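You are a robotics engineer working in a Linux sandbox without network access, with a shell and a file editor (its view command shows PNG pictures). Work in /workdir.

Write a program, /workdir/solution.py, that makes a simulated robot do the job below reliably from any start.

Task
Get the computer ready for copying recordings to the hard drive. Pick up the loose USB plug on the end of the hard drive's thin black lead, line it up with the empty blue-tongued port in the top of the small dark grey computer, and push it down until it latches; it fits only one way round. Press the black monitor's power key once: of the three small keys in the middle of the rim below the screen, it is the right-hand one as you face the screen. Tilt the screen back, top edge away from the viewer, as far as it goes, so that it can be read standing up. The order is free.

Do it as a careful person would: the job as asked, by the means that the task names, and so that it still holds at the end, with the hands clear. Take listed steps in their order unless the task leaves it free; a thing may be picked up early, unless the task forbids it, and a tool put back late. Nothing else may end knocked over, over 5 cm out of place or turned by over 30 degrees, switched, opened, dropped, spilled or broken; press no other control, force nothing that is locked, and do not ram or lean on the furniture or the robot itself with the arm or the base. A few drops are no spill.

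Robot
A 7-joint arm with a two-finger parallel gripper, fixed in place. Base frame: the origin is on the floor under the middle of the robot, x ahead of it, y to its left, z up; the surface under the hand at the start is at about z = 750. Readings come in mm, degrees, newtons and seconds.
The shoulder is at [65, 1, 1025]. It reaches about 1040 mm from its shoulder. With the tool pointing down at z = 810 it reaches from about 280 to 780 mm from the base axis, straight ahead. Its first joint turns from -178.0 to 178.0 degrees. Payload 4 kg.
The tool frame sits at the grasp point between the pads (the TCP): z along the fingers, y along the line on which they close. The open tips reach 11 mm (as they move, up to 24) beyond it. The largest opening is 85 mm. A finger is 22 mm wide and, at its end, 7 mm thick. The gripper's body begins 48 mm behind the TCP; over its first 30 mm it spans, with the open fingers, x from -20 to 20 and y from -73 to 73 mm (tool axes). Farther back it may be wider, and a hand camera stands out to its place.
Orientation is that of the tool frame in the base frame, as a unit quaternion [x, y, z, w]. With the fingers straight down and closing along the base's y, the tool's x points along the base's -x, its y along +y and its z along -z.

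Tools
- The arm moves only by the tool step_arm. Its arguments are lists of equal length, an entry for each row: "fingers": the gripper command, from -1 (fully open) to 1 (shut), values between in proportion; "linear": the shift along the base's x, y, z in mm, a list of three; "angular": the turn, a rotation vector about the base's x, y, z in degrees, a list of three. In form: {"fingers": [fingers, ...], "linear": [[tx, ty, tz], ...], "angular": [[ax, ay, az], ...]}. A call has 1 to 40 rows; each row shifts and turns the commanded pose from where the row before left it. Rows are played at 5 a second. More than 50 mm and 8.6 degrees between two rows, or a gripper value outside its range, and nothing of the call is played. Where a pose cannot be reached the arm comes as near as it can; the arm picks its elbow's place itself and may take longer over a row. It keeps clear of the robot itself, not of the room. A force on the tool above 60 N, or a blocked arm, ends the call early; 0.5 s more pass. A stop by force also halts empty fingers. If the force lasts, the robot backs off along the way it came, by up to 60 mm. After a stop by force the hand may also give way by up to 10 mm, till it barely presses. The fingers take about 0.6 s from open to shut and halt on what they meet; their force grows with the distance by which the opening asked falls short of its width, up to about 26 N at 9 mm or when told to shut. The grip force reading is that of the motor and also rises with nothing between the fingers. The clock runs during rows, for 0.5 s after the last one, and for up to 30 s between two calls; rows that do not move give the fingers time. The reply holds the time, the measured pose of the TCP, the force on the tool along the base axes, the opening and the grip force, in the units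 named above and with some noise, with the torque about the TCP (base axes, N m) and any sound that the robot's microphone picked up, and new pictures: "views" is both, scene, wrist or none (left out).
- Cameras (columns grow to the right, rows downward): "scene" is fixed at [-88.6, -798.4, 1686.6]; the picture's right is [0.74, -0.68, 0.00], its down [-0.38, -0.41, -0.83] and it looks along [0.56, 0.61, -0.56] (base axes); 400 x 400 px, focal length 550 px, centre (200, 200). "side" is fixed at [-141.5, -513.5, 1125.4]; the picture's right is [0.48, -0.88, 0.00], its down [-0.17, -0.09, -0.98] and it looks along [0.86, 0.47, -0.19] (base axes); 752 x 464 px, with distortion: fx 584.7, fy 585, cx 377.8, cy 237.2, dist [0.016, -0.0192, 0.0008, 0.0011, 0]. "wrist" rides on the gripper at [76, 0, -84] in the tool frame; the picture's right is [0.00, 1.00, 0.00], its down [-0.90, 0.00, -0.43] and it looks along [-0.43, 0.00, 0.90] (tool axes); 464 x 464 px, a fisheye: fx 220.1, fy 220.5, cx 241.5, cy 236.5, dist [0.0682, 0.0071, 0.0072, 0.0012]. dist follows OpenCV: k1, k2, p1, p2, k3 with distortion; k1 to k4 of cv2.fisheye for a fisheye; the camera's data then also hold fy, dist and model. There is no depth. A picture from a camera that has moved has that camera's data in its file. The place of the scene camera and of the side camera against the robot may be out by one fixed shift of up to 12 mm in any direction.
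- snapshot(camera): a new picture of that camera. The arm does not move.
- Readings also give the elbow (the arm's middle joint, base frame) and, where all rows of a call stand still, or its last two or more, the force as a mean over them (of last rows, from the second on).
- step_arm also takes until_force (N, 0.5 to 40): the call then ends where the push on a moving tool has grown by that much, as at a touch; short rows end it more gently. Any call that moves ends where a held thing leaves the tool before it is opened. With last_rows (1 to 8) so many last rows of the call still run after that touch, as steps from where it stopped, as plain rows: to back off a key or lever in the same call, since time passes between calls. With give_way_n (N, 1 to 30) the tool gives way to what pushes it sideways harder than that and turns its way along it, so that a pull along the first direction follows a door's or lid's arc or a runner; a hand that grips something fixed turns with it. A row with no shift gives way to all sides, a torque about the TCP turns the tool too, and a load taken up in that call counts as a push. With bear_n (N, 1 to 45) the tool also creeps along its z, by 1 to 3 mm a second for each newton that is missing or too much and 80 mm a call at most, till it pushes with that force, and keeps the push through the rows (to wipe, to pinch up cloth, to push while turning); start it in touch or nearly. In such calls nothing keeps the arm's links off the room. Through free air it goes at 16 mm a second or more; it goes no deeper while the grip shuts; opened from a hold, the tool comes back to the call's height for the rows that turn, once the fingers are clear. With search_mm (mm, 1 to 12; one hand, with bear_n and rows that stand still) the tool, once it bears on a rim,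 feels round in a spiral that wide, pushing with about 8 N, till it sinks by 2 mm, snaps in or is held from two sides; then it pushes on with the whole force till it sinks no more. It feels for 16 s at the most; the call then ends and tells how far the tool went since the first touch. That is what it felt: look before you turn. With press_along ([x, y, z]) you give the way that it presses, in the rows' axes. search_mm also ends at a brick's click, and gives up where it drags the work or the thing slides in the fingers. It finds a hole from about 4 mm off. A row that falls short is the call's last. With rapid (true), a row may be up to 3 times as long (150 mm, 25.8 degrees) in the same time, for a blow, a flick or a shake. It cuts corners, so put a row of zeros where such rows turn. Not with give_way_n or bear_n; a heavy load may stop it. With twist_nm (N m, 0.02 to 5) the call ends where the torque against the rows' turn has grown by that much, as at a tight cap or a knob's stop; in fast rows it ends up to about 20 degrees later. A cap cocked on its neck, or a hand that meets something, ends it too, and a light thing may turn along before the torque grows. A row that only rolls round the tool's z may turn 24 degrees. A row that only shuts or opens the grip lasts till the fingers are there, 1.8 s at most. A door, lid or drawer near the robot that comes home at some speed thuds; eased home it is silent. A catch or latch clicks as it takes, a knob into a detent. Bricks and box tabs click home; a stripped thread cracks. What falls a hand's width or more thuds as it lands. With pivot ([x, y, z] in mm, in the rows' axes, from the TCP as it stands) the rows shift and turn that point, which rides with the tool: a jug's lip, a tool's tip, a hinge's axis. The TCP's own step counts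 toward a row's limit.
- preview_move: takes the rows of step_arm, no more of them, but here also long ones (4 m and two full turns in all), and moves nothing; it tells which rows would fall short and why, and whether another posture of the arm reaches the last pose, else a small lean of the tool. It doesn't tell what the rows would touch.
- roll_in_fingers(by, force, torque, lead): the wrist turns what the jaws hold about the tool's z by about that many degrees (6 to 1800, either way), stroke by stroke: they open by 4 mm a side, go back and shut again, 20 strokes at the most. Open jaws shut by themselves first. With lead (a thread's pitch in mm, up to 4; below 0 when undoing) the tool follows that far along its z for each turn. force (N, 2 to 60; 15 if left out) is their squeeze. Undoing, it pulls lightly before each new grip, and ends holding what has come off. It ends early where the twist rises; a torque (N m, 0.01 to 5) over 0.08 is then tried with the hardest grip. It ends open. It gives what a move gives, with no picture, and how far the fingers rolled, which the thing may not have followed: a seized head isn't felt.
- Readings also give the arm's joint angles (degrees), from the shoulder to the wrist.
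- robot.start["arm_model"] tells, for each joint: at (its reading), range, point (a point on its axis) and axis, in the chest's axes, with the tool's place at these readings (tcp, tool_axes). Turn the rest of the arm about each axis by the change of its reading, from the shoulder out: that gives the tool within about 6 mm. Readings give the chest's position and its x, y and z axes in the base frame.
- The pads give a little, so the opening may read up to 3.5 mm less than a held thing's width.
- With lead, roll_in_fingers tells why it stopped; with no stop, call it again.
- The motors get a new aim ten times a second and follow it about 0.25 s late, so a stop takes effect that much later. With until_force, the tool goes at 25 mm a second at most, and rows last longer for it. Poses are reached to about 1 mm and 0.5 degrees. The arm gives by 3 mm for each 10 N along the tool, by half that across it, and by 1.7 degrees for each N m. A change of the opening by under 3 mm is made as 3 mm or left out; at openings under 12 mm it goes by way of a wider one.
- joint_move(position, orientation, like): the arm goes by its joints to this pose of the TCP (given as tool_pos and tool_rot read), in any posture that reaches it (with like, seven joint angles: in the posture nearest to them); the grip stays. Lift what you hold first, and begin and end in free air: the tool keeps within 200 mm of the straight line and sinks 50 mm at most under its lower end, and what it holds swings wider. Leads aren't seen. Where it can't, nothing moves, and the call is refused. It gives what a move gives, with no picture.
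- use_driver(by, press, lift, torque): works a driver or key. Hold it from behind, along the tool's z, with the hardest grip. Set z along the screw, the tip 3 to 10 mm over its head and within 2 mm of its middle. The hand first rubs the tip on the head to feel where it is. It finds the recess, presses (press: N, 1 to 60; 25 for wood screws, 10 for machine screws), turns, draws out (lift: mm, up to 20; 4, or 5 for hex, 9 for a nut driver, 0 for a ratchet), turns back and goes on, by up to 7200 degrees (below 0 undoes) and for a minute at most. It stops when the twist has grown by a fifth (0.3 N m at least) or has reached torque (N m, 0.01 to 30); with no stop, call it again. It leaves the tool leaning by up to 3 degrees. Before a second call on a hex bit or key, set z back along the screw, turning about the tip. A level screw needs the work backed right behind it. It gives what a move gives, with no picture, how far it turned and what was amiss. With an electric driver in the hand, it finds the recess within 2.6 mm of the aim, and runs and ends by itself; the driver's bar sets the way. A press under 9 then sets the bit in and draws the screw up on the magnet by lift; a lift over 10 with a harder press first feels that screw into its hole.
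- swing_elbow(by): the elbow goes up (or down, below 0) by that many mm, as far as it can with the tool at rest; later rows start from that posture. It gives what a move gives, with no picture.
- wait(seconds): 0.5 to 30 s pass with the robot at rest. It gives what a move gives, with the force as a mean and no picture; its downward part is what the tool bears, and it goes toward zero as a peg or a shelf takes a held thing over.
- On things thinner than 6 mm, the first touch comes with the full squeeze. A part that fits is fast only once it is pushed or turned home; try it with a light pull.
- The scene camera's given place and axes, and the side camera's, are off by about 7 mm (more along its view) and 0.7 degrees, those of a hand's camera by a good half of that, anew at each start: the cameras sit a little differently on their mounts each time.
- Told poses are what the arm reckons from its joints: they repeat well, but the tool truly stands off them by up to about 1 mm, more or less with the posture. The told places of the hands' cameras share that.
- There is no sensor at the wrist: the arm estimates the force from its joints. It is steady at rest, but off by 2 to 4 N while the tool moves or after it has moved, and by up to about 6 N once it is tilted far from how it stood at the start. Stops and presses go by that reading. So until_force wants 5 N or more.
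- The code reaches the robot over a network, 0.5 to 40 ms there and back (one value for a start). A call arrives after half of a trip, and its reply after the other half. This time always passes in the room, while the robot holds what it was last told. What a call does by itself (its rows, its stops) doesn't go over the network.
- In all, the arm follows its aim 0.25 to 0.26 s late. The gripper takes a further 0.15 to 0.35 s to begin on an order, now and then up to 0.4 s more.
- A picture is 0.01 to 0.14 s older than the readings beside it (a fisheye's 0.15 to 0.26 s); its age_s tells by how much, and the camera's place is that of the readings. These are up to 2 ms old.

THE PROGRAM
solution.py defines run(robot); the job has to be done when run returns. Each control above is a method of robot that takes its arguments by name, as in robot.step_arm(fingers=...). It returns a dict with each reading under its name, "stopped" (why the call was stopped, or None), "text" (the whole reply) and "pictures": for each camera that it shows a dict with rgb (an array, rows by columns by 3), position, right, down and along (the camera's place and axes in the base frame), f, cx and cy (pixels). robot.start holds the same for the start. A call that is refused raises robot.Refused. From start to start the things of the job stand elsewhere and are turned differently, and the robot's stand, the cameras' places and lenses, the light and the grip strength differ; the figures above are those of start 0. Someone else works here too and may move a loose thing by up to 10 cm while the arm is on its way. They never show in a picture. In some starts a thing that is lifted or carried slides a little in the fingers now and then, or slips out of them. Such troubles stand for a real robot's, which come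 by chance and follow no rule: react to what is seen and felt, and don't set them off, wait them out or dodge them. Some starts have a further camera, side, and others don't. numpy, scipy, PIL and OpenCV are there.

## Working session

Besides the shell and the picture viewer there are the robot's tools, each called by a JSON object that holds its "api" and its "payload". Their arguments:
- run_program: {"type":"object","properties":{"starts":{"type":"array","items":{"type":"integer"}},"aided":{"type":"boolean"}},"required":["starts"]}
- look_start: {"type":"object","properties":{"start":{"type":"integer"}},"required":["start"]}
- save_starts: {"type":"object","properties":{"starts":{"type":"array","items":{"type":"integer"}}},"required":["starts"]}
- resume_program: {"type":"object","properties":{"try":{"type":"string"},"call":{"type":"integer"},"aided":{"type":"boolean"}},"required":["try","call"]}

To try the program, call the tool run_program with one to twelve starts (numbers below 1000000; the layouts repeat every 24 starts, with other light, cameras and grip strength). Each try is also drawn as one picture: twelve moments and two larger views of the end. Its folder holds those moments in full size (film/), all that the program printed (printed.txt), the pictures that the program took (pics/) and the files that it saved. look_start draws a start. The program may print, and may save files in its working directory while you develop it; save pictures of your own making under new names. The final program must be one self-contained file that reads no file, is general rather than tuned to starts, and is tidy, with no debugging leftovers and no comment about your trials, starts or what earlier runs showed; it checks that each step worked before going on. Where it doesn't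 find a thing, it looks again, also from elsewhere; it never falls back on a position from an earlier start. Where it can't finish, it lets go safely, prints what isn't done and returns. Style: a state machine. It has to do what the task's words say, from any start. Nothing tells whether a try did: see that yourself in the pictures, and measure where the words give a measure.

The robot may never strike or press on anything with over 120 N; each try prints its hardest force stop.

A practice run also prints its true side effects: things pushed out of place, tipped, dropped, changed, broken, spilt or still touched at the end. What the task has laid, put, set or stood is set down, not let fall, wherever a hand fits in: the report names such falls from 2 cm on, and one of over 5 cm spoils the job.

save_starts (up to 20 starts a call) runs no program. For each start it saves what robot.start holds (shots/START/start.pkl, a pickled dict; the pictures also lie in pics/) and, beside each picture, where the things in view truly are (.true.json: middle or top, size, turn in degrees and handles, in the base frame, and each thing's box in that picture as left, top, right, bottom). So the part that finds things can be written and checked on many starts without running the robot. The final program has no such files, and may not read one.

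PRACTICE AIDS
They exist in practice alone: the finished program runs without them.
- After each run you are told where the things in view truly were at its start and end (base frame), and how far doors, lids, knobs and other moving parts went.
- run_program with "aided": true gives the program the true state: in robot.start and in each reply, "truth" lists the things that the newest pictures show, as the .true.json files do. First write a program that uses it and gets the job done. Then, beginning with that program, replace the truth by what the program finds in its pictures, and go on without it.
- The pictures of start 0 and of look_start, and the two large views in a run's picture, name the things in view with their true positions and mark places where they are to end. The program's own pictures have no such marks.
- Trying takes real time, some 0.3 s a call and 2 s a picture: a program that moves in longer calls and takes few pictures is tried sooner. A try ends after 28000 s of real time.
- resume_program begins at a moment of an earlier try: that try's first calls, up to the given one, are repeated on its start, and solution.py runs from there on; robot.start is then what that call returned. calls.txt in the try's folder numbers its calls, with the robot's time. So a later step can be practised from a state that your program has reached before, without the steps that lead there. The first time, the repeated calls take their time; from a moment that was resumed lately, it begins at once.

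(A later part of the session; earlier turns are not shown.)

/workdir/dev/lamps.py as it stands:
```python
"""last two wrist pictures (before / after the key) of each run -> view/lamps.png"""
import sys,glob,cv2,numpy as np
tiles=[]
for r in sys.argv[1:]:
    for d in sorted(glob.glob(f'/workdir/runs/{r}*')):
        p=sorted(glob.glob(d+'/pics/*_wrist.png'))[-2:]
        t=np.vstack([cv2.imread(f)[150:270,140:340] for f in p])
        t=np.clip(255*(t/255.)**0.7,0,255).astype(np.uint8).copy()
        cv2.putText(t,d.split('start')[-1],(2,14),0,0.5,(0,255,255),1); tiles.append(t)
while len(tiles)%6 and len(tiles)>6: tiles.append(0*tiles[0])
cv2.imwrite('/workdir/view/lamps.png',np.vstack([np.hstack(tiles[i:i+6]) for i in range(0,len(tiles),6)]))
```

{"api": "run_program", "payload": {"starts": [96000,96049,96098,96147,96196,96245,96294,96343,96392,96441,96490,96539]}}

```text
start 96000: the program ran to its end; ended at 307 s after 174 calls; force stops 0; side effects: none; picture: runs/117_start96000/film.png
truly, at the start (base frame, mm): hard drive plug middle [442.0, -159.0, 757.0], turned 33.0 degrees; small computer middle [878.0, 175.0, 815.0], turned 172.0 degrees; monitor power key middle [621.0, -348.0, 820.0], slid to -0.0 (shut 0.0, open 1.0); monitor screen middle [636.0, -334.0, 962.0], turned to 0.0 degrees (shut -15.0, open 4.0); tuner display middle [516.0, -295.0, 800.0], turned to -0.0 degrees (shut -150.0, open 150.0); tuner power button middle [500.0, -312.0, 795.0], slid to -0.0 (shut 0.0, open 1.0); monitor dimmer key middle [599.0, -312.0, 820.0], slid to -0.0 (shut 0.0, open 1.0); pliers handle middle [433.0, -278.0, 758.0], turned to -0.0 degrees (shut 0.0, open 62.0); clip tuner middle [513.0, -304.0, 774.0], turned -26.0 degrees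; mahogany ukulele c string tuning peg middle [460.0, -318.0, 768.0], turned to -0.0 degrees (shut 0.0, open 360.0); monitor brighter key middle [610.0, -330.0, 820.0], slid to -0.0 (shut 0.0, open 1.0); side cutting pliers middle [352.0, -279.0, 757.0], turned -90.0 degrees; medium white string offcut middle [422.0, -297.0, 752.0]; mahogany ukulele g string tuning peg middle [445.0, -349.0, 776.0], turned to -0.0 degrees (shut 0.0, open 360.0); hard drive lead middle [540.0, -27.0, 753.0]; monitor middle [660.0, -320.0, 844.0], turned -59.0 degrees
truly, at the end (base frame, mm): hard drive plug middle [913.0, 240.0, 891.0], turned 172.0 degrees; small computer middle [878.0, 175.0, 815.0], turned 172.0 degrees; monitor power key middle [602.0, -360.0, 836.0], slid to -0.0 (shut 0.0, open 1.0); monitor screen middle [648.0, -328.0, 968.0], turned to -15.0 degrees (shut -15.0, open 4.0)
truly, parts that move: monitor power key slides from 0 (shut) to 1 (open) mm: -0 at the start, -0 to -0 on the way, -0 at the end; monitor screen turns from -15 (shut) to 4 (open) degrees: 0 at the start, -15 to 0.2 on the way, -15 at the end; tuner display turns from -150 (shut) to 150 (open) degrees: -0 at the start, -0 to -0 on the way, -0 at the end; tuner power button slides from 0 (shut) to 1 (open) mm: -0 at the start, -0 to -0 on the way, -0 at the end; monitor dimmer key slides from 0 (shut) to 1 (open) mm: -0 at the start, -0 to -0 on the way, -0 at the end; pliers handle turns from 0 (shut) to 62 (open) degrees: -0 at the start, -0 to -0 on the way, -0 at the end; mahogany ukulele c string tuning peg turns from 0 (shut) to 360 (open) degrees: -0 at the start, -0 to -0 on the way, -0 at the end; monitor brighter key slides from 0 (shut) to 1 (open) mm: -0 at the start, -0 to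 -0 on the way, -0 at the end

start 96049: the program ran to its end; ended at 326 s after 180 calls; force stops 0; side effects: none; picture: runs/117_start96049/film.png
truly, at the start (base frame, mm): hard drive plug middle [442.0, -159.0, 757.0], turned 33.0 degrees; small computer middle [895.0, 124.0, 815.0], turned -179.0 degrees; monitor screen middle [636.0, -334.0, 962.0], turned to 0.0 degrees (shut -15.0, open 4.0); hard drive lead middle [540.0, -27.0, 753.0]
truly, at the end (base frame, mm): hard drive plug middle [920.0, 194.0, 891.0], turned -179.0 degrees; small computer middle [895.0, 124.0, 815.0], turned -179.0 degrees; monitor screen middle [649.0, -328.0, 968.0], turned to -15.0 degrees (shut -15.0, open 4.0)
truly, parts that move: monitor screen turns from -15 (shut) to 4 (open) degrees: 0 at the start, -15 to 0.2 on the way, -15 at the end; tuner display turns from -150 (shut) to 150 (open) degrees: -0 at the start, -0 to -0 on the way, -0 at the end; computer power button slides from 0 (shut) to 2 (open) mm: -0 at the start, -0 to -0 on the way, -0 at the end; capo lever turns from 0 (shut) to -24 (open) degrees: 0 at the start, 0 to 0 on the way, 0 at the end; spruce ukulele e string tuning peg turns from 0 (shut) to 360 (open) degrees: 0 at the start, 0 to 0 on the way, 0 at the end; pliers handle turns from 0 (shut) to 62 (open) degrees: -0 at the start, -0 to -0 on the way, -0 at the end; mahogany ukulele c string tuning peg turns from 0 (shut) to 360 (open) degrees: -0 at the start, -0 to -0 on the way, -0 at the end; mahogany ukulele g string tuning peg turns from 0 (shut) to 360 (open) degrees: -0 at the start, -0 to -0 on the way, -0 at the end

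start 96098: the program ran to its end; ended at 313 s after 171 calls; force stops 0; side effects: none; picture: runs/117_start96098/film.png
truly, at the start (base frame, mm): hard drive plug middle [442.0, -159.0, 757.0], turned 33.0 degrees; small computer middle [887.0, 132.0, 815.0], turned -98.0 degrees; monitor screen middle [636.0, -334.0, 962.0], turned to 0.0 degrees (shut -15.0, open 4.0)
truly, at the end (base frame, mm): hard drive plug middle [821.0, 167.0, 891.0], turned -98.0 degrees; small computer middle [887.0, 132.0, 815.0], turned -98.0 degrees; monitor screen middle [648.0, -328.0, 968.0], turned to -15.0 degrees (shut -15.0, open 4.0)
truly, parts that move: monitor screen turns from -15 (shut) to 4 (open) degrees: 0 at the start, -15 to 0.3 on the way, -15 at the end; computer power button slides from 0 (shut) to 2 (open) mm: -0 at the start, -0 to -0 on the way, -0 at the end; capo lever turns from 0 (shut) to -24 (open) degrees: 0 at the start, 0 to 0 on the way, 0 at the end; spruce ukulele c string tuning peg turns from 0 (shut) to 360 (open) degrees: -0 at the start, -0 to -0 on the way, -0 at the end; spruce ukulele g string tuning peg turns from 0 (shut) to 360 (open) degrees: -0 at the start, -0 to -0 on the way, -0 at the end; tuner display turns from -150 (shut) to 150 (open) degrees: -0 at the start, -0 to -0 on the way, -0 at the end; pliers handle turns from 0 (shut) to 62 (open) degrees: -0 at the start, -0 to -0 on the way, -0 at the end; mahogany ukulele c string tuning peg turns from 0 (shut) to 360 (open) degrees: -0 at the start, -0 to -0 on the way, -0 at the end

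start 96147: the program ran to its end; ended at 314 s after 174 calls; force stops 0; side effects: none; picture: runs/117_start96147/film.png
truly, at the start (base frame, mm): hard drive plug middle [442.0, -159.0, 757.0], turned 33.0 degrees; small computer middle [881.0, 111.0, 815.0], turned -98.0 degrees; monitor power key middle [621.0, -348.0, 820.0], slid to -0.0 (shut 0.0, open 1.0); monitor screen middle [636.0, -334.0, 962.0], turned to 0.0 degrees (shut -15.0, open 4.0); torn plain string sleeve middle [298.0, -419.0, 752.0], its own corners [[246.0, -384.0, 752.0], [258.0, -467.0, 752.0], [340.0, -471.0, 752.0], [343.0, -364.0, 752.0]], 100% lying open; side cutting pliers middle [352.0, -279.0, 757.0], turned -90.0 degrees; felt pick middle [251.0, -479.0, 754.0], turned -90.0 degrees
truly, at the end (base frame, mm): hard drive plug middle [815.0, 146.0, 891.0], turned -98.0 degrees; small computer middle [881.0, 111.0, 815.0], turned -98.0 degrees; monitor power key middle [602.0, -360.0, 836.0], slid to -0.0 (shut 0.0, open 1.0); monitor screen middle [648.0, -328.0, 968.0], turned to -15.0 degrees (shut -15.0, open 4.0)
truly, parts that move: monitor power key slides from 0 (shut) to 1 (open) mm: -0 at the start, -0 to -0 on the way, -0 at the end; monitor screen turns from -15 (shut) to 4 (open) degrees: 0 at the start, -15 to 0.5 on the way, -15 at the end; tuner display turns from -150 (shut) to 150 (open) degrees: -0 at the start, -0 to -0 on the way, -0 at the end; tuner power button slides from 0 (shut) to 1 (open) mm: -0 at the start, -0 to -0 on the way, -0 at the end; computer power button slides from 0 (shut) to 2 (open) mm: -0 at the start, -0 to -0 on the way, -0 at the end; capo lever turns from 0 (shut) to -24 (open) degrees: 0 at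 the start, 0 to 0 on the way, 0 at the end; spruce ukulele c string tuning peg turns from 0 (shut) to 360 (open) degrees: -0 at the start, -0 to -0 on the way, -0 at the end; spruce ukulele g string tuning peg turns from 0 (shut) to 360 (open) degrees: -0 at the start, -0 to -0 on the way, -0 at the end

start 96196: the program ran to its end; ended at 417 s after 257 calls; force stops 0; side effects: none; picture: runs/117_start96196/film.png
truly, at the start (base frame, mm): hard drive plug middle [442.0, -159.0, 757.0], turned 33.0 degrees; small computer middle [896.0, 142.0, 815.0], turned 166.0 degrees; monitor power key middle [621.0, -348.0, 820.0], slid to -0.0 (shut 0.0, open 1.0); monitor screen middle [636.0, -334.0, 962.0], turned to 0.0 degrees (shut -15.0, open 4.0); tuner display middle [516.0, -295.0, 800.0], turned to -0.0 degrees (shut -150.0, open 150.0); tuner power button middle [500.0, -312.0, 795.0], slid to -0.0 (shut 0.0, open 1.0); mahogany ukulele g string tuning peg middle [445.0, -348.0, 776.0], turned to -0.0 degrees (shut 0.0, open 360.0); side cutting pliers middle [353.0, -279.0, 757.0], turned -90.0 degrees; pliers handle middle [433.0, -278.0, 758.0], turned to -0.0 degrees (shut 0.0, open 62.0); mahogany ukulele c string tuning peg middle [460.0, -318.0, 768.0], turned to -0.0 degrees (shut 0.0, open 360.0); medium white string offcut middle [422.0, -297.0, 752.0]; clip tuner middle [513.0, -304.0, 774.0], turned -26.0 degrees; monitor dimmer key middle [599.0, -312.0, 820.0], slid to -0.0 (shut 0.0, open 1.0); nail clipper lever middle [437.0, -393.0, 768.0], turned to -0.0 degrees (shut 0.0, open 28.0); monitor brighter key middle [610.0, -330.0, 820.0], slid to -0.0 (shut 0.0, open 1.0); nail clipper middle [436.0, -387.0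, 756.0], turned -80.0 degrees
truly, at the end (base frame, mm): hard drive plug middle [937.0, 204.0, 891.0], turned 167.0 degrees; small computer middle [896.0, 142.0, 815.0], turned 166.0 degrees; monitor power key middle [602.0, -360.0, 836.0], slid to -0.0 (shut 0.0, open 1.0); monitor screen middle [648.0, -327.0, 968.0], turned to -15.0 degrees (shut -15.0, open 4.0)
truly, parts that move: monitor power key slides from 0 (shut) to 1 (open) mm: -0 at the start, -0 to -0 on the way, -0 at the end; monitor screen turns from -15 (shut) to 4 (open) degrees: 0 at the start, -15 to 0.2 on the way, -15 at the end; tuner display turns from -150 (shut) to 150 (open) degrees: -0 at the start, -0 to -0 on the way, -0 at the end; tuner power button slides from 0 (shut) to 1 (open) mm: -0 at the start, -0 to -0 on the way, -0 at the end; mahogany ukulele g string tuning peg turns from 0 (shut) to 360 (open) degrees: -0 at the start, -0 to -0 on the way, -0 at the end; pliers handle turns from 0 (shut) to 62 (open) degrees: -0 at the start, -0 to -0 on the way, -0 at the end; mahogany ukulele c string tuning peg turns from 0 (shut) to 360 (open) degrees: -0 at the start, -0 to -0 on the way, -0 at the end; monitor dimmer key slides from 0 (shut) to 1 (open) mm: -0 at the start, -0 to -0 on the way, -0 at the end

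start 96245: the program ran to its end; ended at 311 s after 176 calls; force stops 0; side effects: none; picture: runs/117_start96245/film.png
truly, at the start (base frame, mm): hard drive plug middle [442.0, -209.0, 757.0], turned 33.0 degrees; small computer middle [851.0, 60.0, 815.0], turned 178.0 degrees; monitor power key middle [621.0, -398.0, 820.0], slid to -0.0 (shut 0.0, open 1.0); monitor screen middle [636.0, -384.0, 962.0], turned to 0.0 degrees (shut -15.0, open 4.0); tuner display middle [516.0, -345.0, 800.0], turned to -0.0 degrees (shut -150.0, open 150.0); tuner power button middle [500.0, -362.0, 795.0], slid to -0.0 (shut 0.0, open 1.0); side cutting pliers middle [352.0, -329.0, 757.0], turned -90.0 degrees; pliers handle middle [433.0, -328.0, 758.0], turned to -0.0 degrees (shut 0.0, open 62.0); mahogany ukulele c string tuning peg middle [460.0, -368.0, 768.0], turned to -0.0 degrees (shut 0.0, open 360.0); mahogany ukulele g string tuning peg middle [445.0, -399.0, 776.0], turned to -0.0 degrees (shut 0.0, open 360.0); clip tuner middle [513.0, -354.0, 774.0], turned -26.0 degrees; medium white string offcut middle [422.0, -347.0, 752.0]; monitor dimmer key middle [599.0, -362.0, 820.0], slid to -0.0 (shut 0.0, open 1.0); monitor brighter key middle [610.0, -380.0, 820.0], slid to -0.0 (shut 0.0, open 1.0); long white string offcut middle [314.0, -392.0, 754.0]; nail clipper lever middle [437.0, -443.0, 768.0], turned to -0.0 degrees (shut 0.0, open 28.0)
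truly, at the end (base frame, mm): hard drive plug middle [878.0, 129.0, 891.0], turned 179.0 degrees; small computer middle [851.0, 60.0, 815.0], turned 178.0 degrees; monitor power key middle [602.0, -410.0, 836.0], slid to -0.0 (shut 0.0, open 1.0); monitor screen middle [648.0, -378.0, 968.0], turned to -15.0 degrees (shut -15.0, open 4.0)
truly, parts that move: monitor power key slides from 0 (shut) to 1 (open) mm: -0 at the start, -0 to -0 on the way, -0 at the end; monitor screen turns from -15 (shut) to 4 (open) degrees: 0 at the start, -15 to 0.5 on the way, -15 at the end; tuner display turns from -150 (shut) to 150 (open) degrees: -0 at the start, -0 to -0 on the way, -0 at the end; tuner power button slides from 0 (shut) to 1 (open) mm: -0 at the start, -0 to -0 on the way, -0 at the end; pliers handle turns from 0 (shut) to 62 (open) degrees: -0 at the start, -0 to -0 on the way, -0 at the end; mahogany ukulele c string tuning peg turns from 0 (shut) to 360 (open) degrees: -0 at the start, -0 to -0 on the way, -0 at the end; mahogany ukulele g string tuning peg turns from 0 (shut) to 360 (open) degrees: -0 at the start, -0 to -0 on the way, -0 at the end; monitor dimmer key slides from 0 (shut) to 1 (open) mm: -0 at the start, -0 to -0 on the way, -0 at the end

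start 96294: the program ran to its end; ended at 311 s after 171 calls; force stops 0; side effects: none; picture: runs/117_start96294/film.png
truly, at the start (base frame, mm): hard drive plug middle [442.0, -209.0, 757.0], turned 33.0 degrees; small computer middle [901.0, 42.0, 815.0], turned -174.0 degrees; monitor screen middle [636.0, -384.0, 962.0], turned to 0.1 degrees (shut -15.0, open 4.0); side cutting pliers middle [352.0, -329.0, 757.0], turned -90.0 degrees
truly, at the end (base frame, mm): hard drive plug middle [919.0, 114.0, 891.0], turned -174.0 degrees; small computer middle [901.0, 42.0, 815.0], turned -174.0 degrees; monitor screen middle [648.0, -378.0, 968.0], turned to -15.0 degrees (shut -15.0, open 4.0)
truly, parts that move: monitor screen turns from -15 (shut) to 4 (open) degrees: 0.1 at the start, -15 to 0.3 on the way, -15 at the end; computer power button slides from 0 (shut) to 2 (open) mm: -0 at the start, -0 to -0 on the way, -0 at the end; capo lever turns from 0 (shut) to -24 (open) degrees: 0 at the start, 0 to 0 on the way, 0 at the end; spruce ukulele e string tuning peg turns from 0 (shut) to 360 (open) degrees: 0 at the start, 0 to 0 on the way, 0 at the end; tuner display turns from -150 (shut) to 150 (open) degrees: -0 at the start, -0 to -0 on the way, -0 at the end; pliers handle turns from 0 (shut) to 62 (open) degrees: -0 at the start, -0 to -0 on the way, -0 at the end; mahogany ukulele c string tuning peg turns from 0 (shut) to 360 (open) degrees: -0 at the start, -0 to -0 on the way, -0 at the end; mahogany ukulele g string tuning peg turns from 0 (shut) to 360 (open) degrees: -0 at the start, -0 to -0 on the way, -0 at the end

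start 96343: the program ran to its end; ended at 319 s after 177 calls; force stops 0; side effects: none; picture: runs/117_start96343/film.png
truly, at the start (base frame, mm): hard drive plug middle [442.0, -159.0, 757.0], turned 33.0 degrees; small computer middle [850.0, 46.0, 815.0], turned 180.0 degrees; monitor screen middle [636.0, -334.0, 962.0], turned to 0.0 degrees (shut -15.0, open 4.0); hard drive lead middle [540.0, -27.0, 753.0]; video plug middle [779.0, -14.0, 895.0], turned 180.0 degrees; tuner display middle [516.0, -295.0, 800.0], turned to -0.0 degrees (shut -150.0, open 150.0); pliers handle middle [433.0, -278.0, 758.0], turned to -0.0 degrees (shut 0.0, open 62.0)
truly, at the end (base frame, mm): hard drive plug middle [876.0, 115.0, 891.0], turned 180.0 degrees; small computer middle [850.0, 46.0, 815.0], turned 180.0 degrees; monitor screen middle [648.0, -328.0, 968.0], turned to -15.0 degrees (shut -15.0, open 4.0)
truly, parts that move: monitor screen turns from -15 (shut) to 4 (open) degrees: 0 at the start, -15 to 0.3 on the way, -15 at the end; tuner display turns from -150 (shut) to 150 (open) degrees: -0 at the start, -0 to -0 on the way, -0 at the end; pliers handle turns from 0 (shut) to 62 (open) degrees: -0 at the start, -0 to -0 on the way, -0 at the end; computer power button slides from 0 (shut) to 2 (open) mm: -0 at the start, -0 to -0 on the way, -0 at the end; capo lever turns from 0 (shut) to -24 (open) degrees: 0 at the start, 0 to 0 on the way, 0 at the end; spruce ukulele c string tuning peg turns from 0 (shut) to 360 (open) degrees: -0 at the start, -0 to -0 on the way, -0 at the end; mahogany ukulele c string tuning peg turns from 0 (shut) to 360 (open) degrees: -0 at the start, -0 to -0 on the way, -0 at the end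; mahogany ukulele g string tuning peg turns from 0 (shut) to 360 (open) degrees: -0 at the start, -0 to -0 on the way, -0 at the end

start 96392: the program ran to its end; ended at 293 s after 168 calls; force stops 0; side effects: none; picture: runs/117_start96392/film.png
truly, at the start (base frame, mm): hard drive plug middle [442.0, -159.0, 757.0], turned 33.0 degrees; small computer middle [893.0, 99.0, 815.0], turned -175.0 degrees; monitor screen middle [636.0, -334.0, 962.0], turned to 0.0 degrees (shut -15.0, open 4.0); long white string offcut middle [314.0, -342.0, 754.0]; long white string offcut middle [282.0, -443.0, 755.0]; torn plain string sleeve middle [298.0, -419.0, 752.0], its own corners [[246.0, -384.0, 752.0], [258.0, -467.0, 752.0], [340.0, -471.0, 752.0], [343.0, -364.0, 752.0]], 100% lying open; felt pick middle [251.0, -479.0, 754.0], turned -90.0 degrees; side cutting pliers middle [352.0, -279.0, 757.0], turned -90.0 degrees; peach-dot string sleeve middle [338.0, -448.0, 752.0], its own corners [[284.0, -407.0, 752.0], [299.0, -504.0, 752.0], [394.0, -490.0, 752.0], [376.0, -390.0, 752.0]], 100% lying open; medium old black string middle [307.0, -488.0, 753.0]; opened string packet middle [366.0, -414.0, 755.0], turned -52.0 degrees; long old black string middle [349.0, -465.0, 757.0]; mahogany ukulele g string middle [366.0, -566.0, 818.0], slid to 0.0 (shut 0.0, open 3.0); mahogany ukulele c string middle [376.0, -571.0, 818.0], slid to 0.0 (shut 0.0, open 3.0); short old black string middle [331.0, -504.0, 755.0]
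truly, at the end (base frame, mm): hard drive plug middle [912.0, 171.0, 891.0], turned -174.0 degrees; small computer middle [893.0, 99.0, 815.0], turned -175.0 degrees; monitor screen middle [648.0, -328.0, 968.0], turned to -15.0 degrees (shut -15.0, open 4.0)
truly, parts that move: monitor screen turns from -15 (shut) to 4 (open) degrees: 0 at the start, -15 to 0.3 on the way, -15 at the end; mahogany ukulele g string slides from 0 (shut) to 3 (open) mm: 0 at the start, 0 to 0 on the way, 0 at the end; mahogany ukulele c string slides from 0 (shut) to 3 (open) mm: 0 at the start, 0 to 0 on the way, 0 at the end; tuner display turns from -150 (shut) to 150 (open) degrees: -0 at the start, -0 to -0 on the way, -0 at the end; computer power button slides from 0 (shut) to 2 (open) mm: -0 at the start, -0 to -0 on the way, -0 at the end; capo lever turns from 0 (shut) to -24 (open) degrees: 0 at the start, 0 to 0 on the way, 0 at the end; spruce ukulele c string tuning peg turns from 0 (shut) to 360 (open) degrees: -0 at the start, -0 to -0 on the way, -0 at the end; spruce ukulele g string tuning peg turns from 0 (shut) to 360 (open) degrees: -0 at the start, -0 to -0 on the way, -0 at the end

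start 96441: the program ran to its end; ended at 357 s after 190 calls; force stops 0; side effects: none; picture: runs/117_start96441/film.png
truly, at the start (base frame, mm): hard drive plug middle [442.0, -159.0, 757.0], turned 33.0 degrees; small computer middle [886.0, 126.0, 815.0], turned -82.0 degrees; monitor power key middle [621.0, -348.0, 820.0], slid to -0.0 (shut 0.0, open 1.0); monitor screen middle [636.0, -334.0, 962.0], turned to 0.0 degrees (shut -15.0, open 4.0)
truly, at the end (base frame, mm): hard drive plug middle [814.0, 141.0, 891.0], turned -82.0 degrees; small computer middle [886.0, 126.0, 815.0], turned -82.0 degrees; monitor power key middle [602.0, -360.0, 836.0], slid to -0.0 (shut 0.0, open 1.0); monitor screen middle [648.0, -328.0, 968.0], turned to -15.0 degrees (shut -15.0, open 4.0)
truly, parts that move: monitor power key slides from 0 (shut) to 1 (open) mm: -0 at the start, -0 to -0 on the way, -0 at the end; monitor screen turns from -15 (shut) to 4 (open) degrees: 0 at the start, -15 to 0.3 on the way, -15 at the end; tuner display turns from -150 (shut) to 150 (open) degrees: -0 at the start, -0 to -0 on the way, -0 at the end; monitor dimmer key slides from 0 (shut) to 1 (open) mm: -0 at the start, -0 to -0 on the way, -0 at the end; computer power button slides from 0 (shut) to 2 (open) mm: -0 at the start, -0 to -0 on the way, -0 at the end; capo lever turns from 0 (shut) to -24 (open) degrees: 0 at the start, 0 to 0 on the way, 0 at the end; spruce ukulele c string tuning peg turns from 0 (shut) to 360 (open) degrees: -0 at the start, -0 to -0 on the way, -0 at the end; spruce ukulele g string tuning peg turns from 0 (shut) to 360 (open) degrees: -0 at the start, -0 to -0 on the way, -0 at the end

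start 96490: the program ran to its end; ended at 297 s after 167 calls; force stops 0; side effects: none; picture: runs/117_start96490/film.png
truly, at the start (base frame, mm): hard drive plug middle [442.0, -159.0, 757.0], turned 33.0 degrees; small computer middle [933.0, 89.0, 815.0], turned 179.0 degrees; monitor power key middle [621.0, -348.0, 820.0], slid to -0.0 (shut 0.0, open 1.0); monitor screen middle [636.0, -334.0, 962.0], turned to 0.0 degrees (shut -15.0, open 4.0)
truly, at the end (base frame, mm): hard drive plug middle [960.0, 158.0, 891.0], turned 179.0 degrees; small computer middle [933.0, 89.0, 815.0], turned 179.0 degrees; monitor power key middle [602.0, -360.0, 836.0], slid to -0.0 (shut 0.0, open 1.0); monitor screen middle [648.0, -328.0, 968.0], turned to -15.0 degrees (shut -15.0, open 4.0)
truly, parts that move: monitor power key slides from 0 (shut) to 1 (open) mm: -0 at the start, -0 to -0 on the way, -0 at the end; monitor screen turns from -15 (shut) to 4 (open) degrees: 0 at the start, -15 to 0.3 on the way, -15 at the end; computer power button slides from 0 (shut) to 2 (open) mm: -0 at the start, -0 to -0 on the way, -0 at the end; capo lever turns from 0 (shut) to -24 (open) degrees: 0 at the start, 0 to 0 on the way, 0 at the end; spruce ukulele c string tuning peg turns from 0 (shut) to 360 (open) degrees: -0 at the start, -0 to -0 on the way, -0 at the end; spruce ukulele a string tuning peg turns from 0 (shut) to 360 (open) degrees: 0 at the start, 0 to 0 on the way, 0 at the end; spruce ukulele e string tuning peg turns from 0 (shut) to 360 (open) degrees: 0 at the start, 0 to 0 on the way, 0 at the end; tuner display turns from -150 (shut) to 150 (open) degrees: -0 at the start, -0 to -0 on the way, -0 at the end

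start 96539: the program ran to its end; ended at 415 s after 264 calls; force stops 0; side effects: none; picture: runs/117_start96539/film.png
truly, at the start (base frame, mm): hard drive plug middle [442.0, -159.0, 757.0], turned 33.0 degrees; small computer middle [888.0, 133.0, 815.0], turned -176.0 degrees; monitor power key middle [621.0, -348.0, 820.0], slid to -0.0 (shut 0.0, open 1.0); monitor screen middle [636.0, -334.0, 962.0], turned to 0.1 degrees (shut -15.0, open 4.0); hard drive lead middle [540.0, -27.0, 753.0]; side cutting pliers middle [352.0, -279.0, 757.0], turned -90.0 degrees; tuner display middle [516.0, -295.0, 800.0], turned to -0.0 degrees (shut -150.0, open 150.0); pliers handle middle [433.0, -278.0, 758.0], turned to -0.0 degrees (shut 0.0, open 62.0)
truly, at the end (base frame, mm): hard drive plug middle [907.0, 204.0, 891.0], turned -176.0 degrees; small computer middle [888.0, 133.0, 815.0], turned -176.0 degrees; monitor power key middle [602.0, -360.0, 836.0], slid to -0.0 (shut 0.0, open 1.0); monitor screen middle [648.0, -328.0, 968.0], turned to -15.0 degrees (shut -15.0, open 4.0)
truly, parts that move: monitor power key slides from 0 (shut) to 1 (open) mm: -0 at the start, -0 to -0 on the way, -0 at the end; monitor screen turns from -15 (shut) to 4 (open) degrees: 0.1 at the start, -15 to 0.2 on the way, -15 at the end; tuner display turns from -150 (shut) to 150 (open) degrees: -0 at the start, -0 to -0 on the way, -0 at the end; pliers handle turns from 0 (shut) to 62 (open) degrees: -0 at the start, -0 to -0 on the way, -0 at the end; monitor dimmer key slides from 0 (shut) to 1 (open) mm: -0 at the start, -0 to -0 on the way, -0 at the end; monitor brighter key slides from 0 (shut) to 1 (open) mm: -0 at the start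, -0 to -0 on the way, -0 at the end; computer power button slides from 0 (shut) to 2 (open) mm: -0 at the start, -0 to -0 on the way, -0 at the end; capo lever turns from 0 (shut) to -24 (open) degrees: 0 at the start, 0 to 0 on the way, 0 at the end
```

```bash
cd /workdir; wc -c runs/117_*/printed.txt | tail -13; cat runs/117_*/printed.txt; python3 dev/lamps.py 117
```

```text
0 runs/117_start96000/printed.txt
0 runs/117_start96049/printed.txt
0 runs/117_start96098/printed.txt
0 runs/117_start96147/printed.txt
0 runs/117_start96196/printed.txt
0 runs/117_start96245/printed.txt
0 runs/117_start96294/printed.txt
0 runs/117_start96343/printed.txt
0 runs/117_start96392/printed.txt
0 runs/117_start96441/printed.txt
0 runs/117_start96490/printed.txt
0 runs/117_start96539/printed.txt
0 total
```

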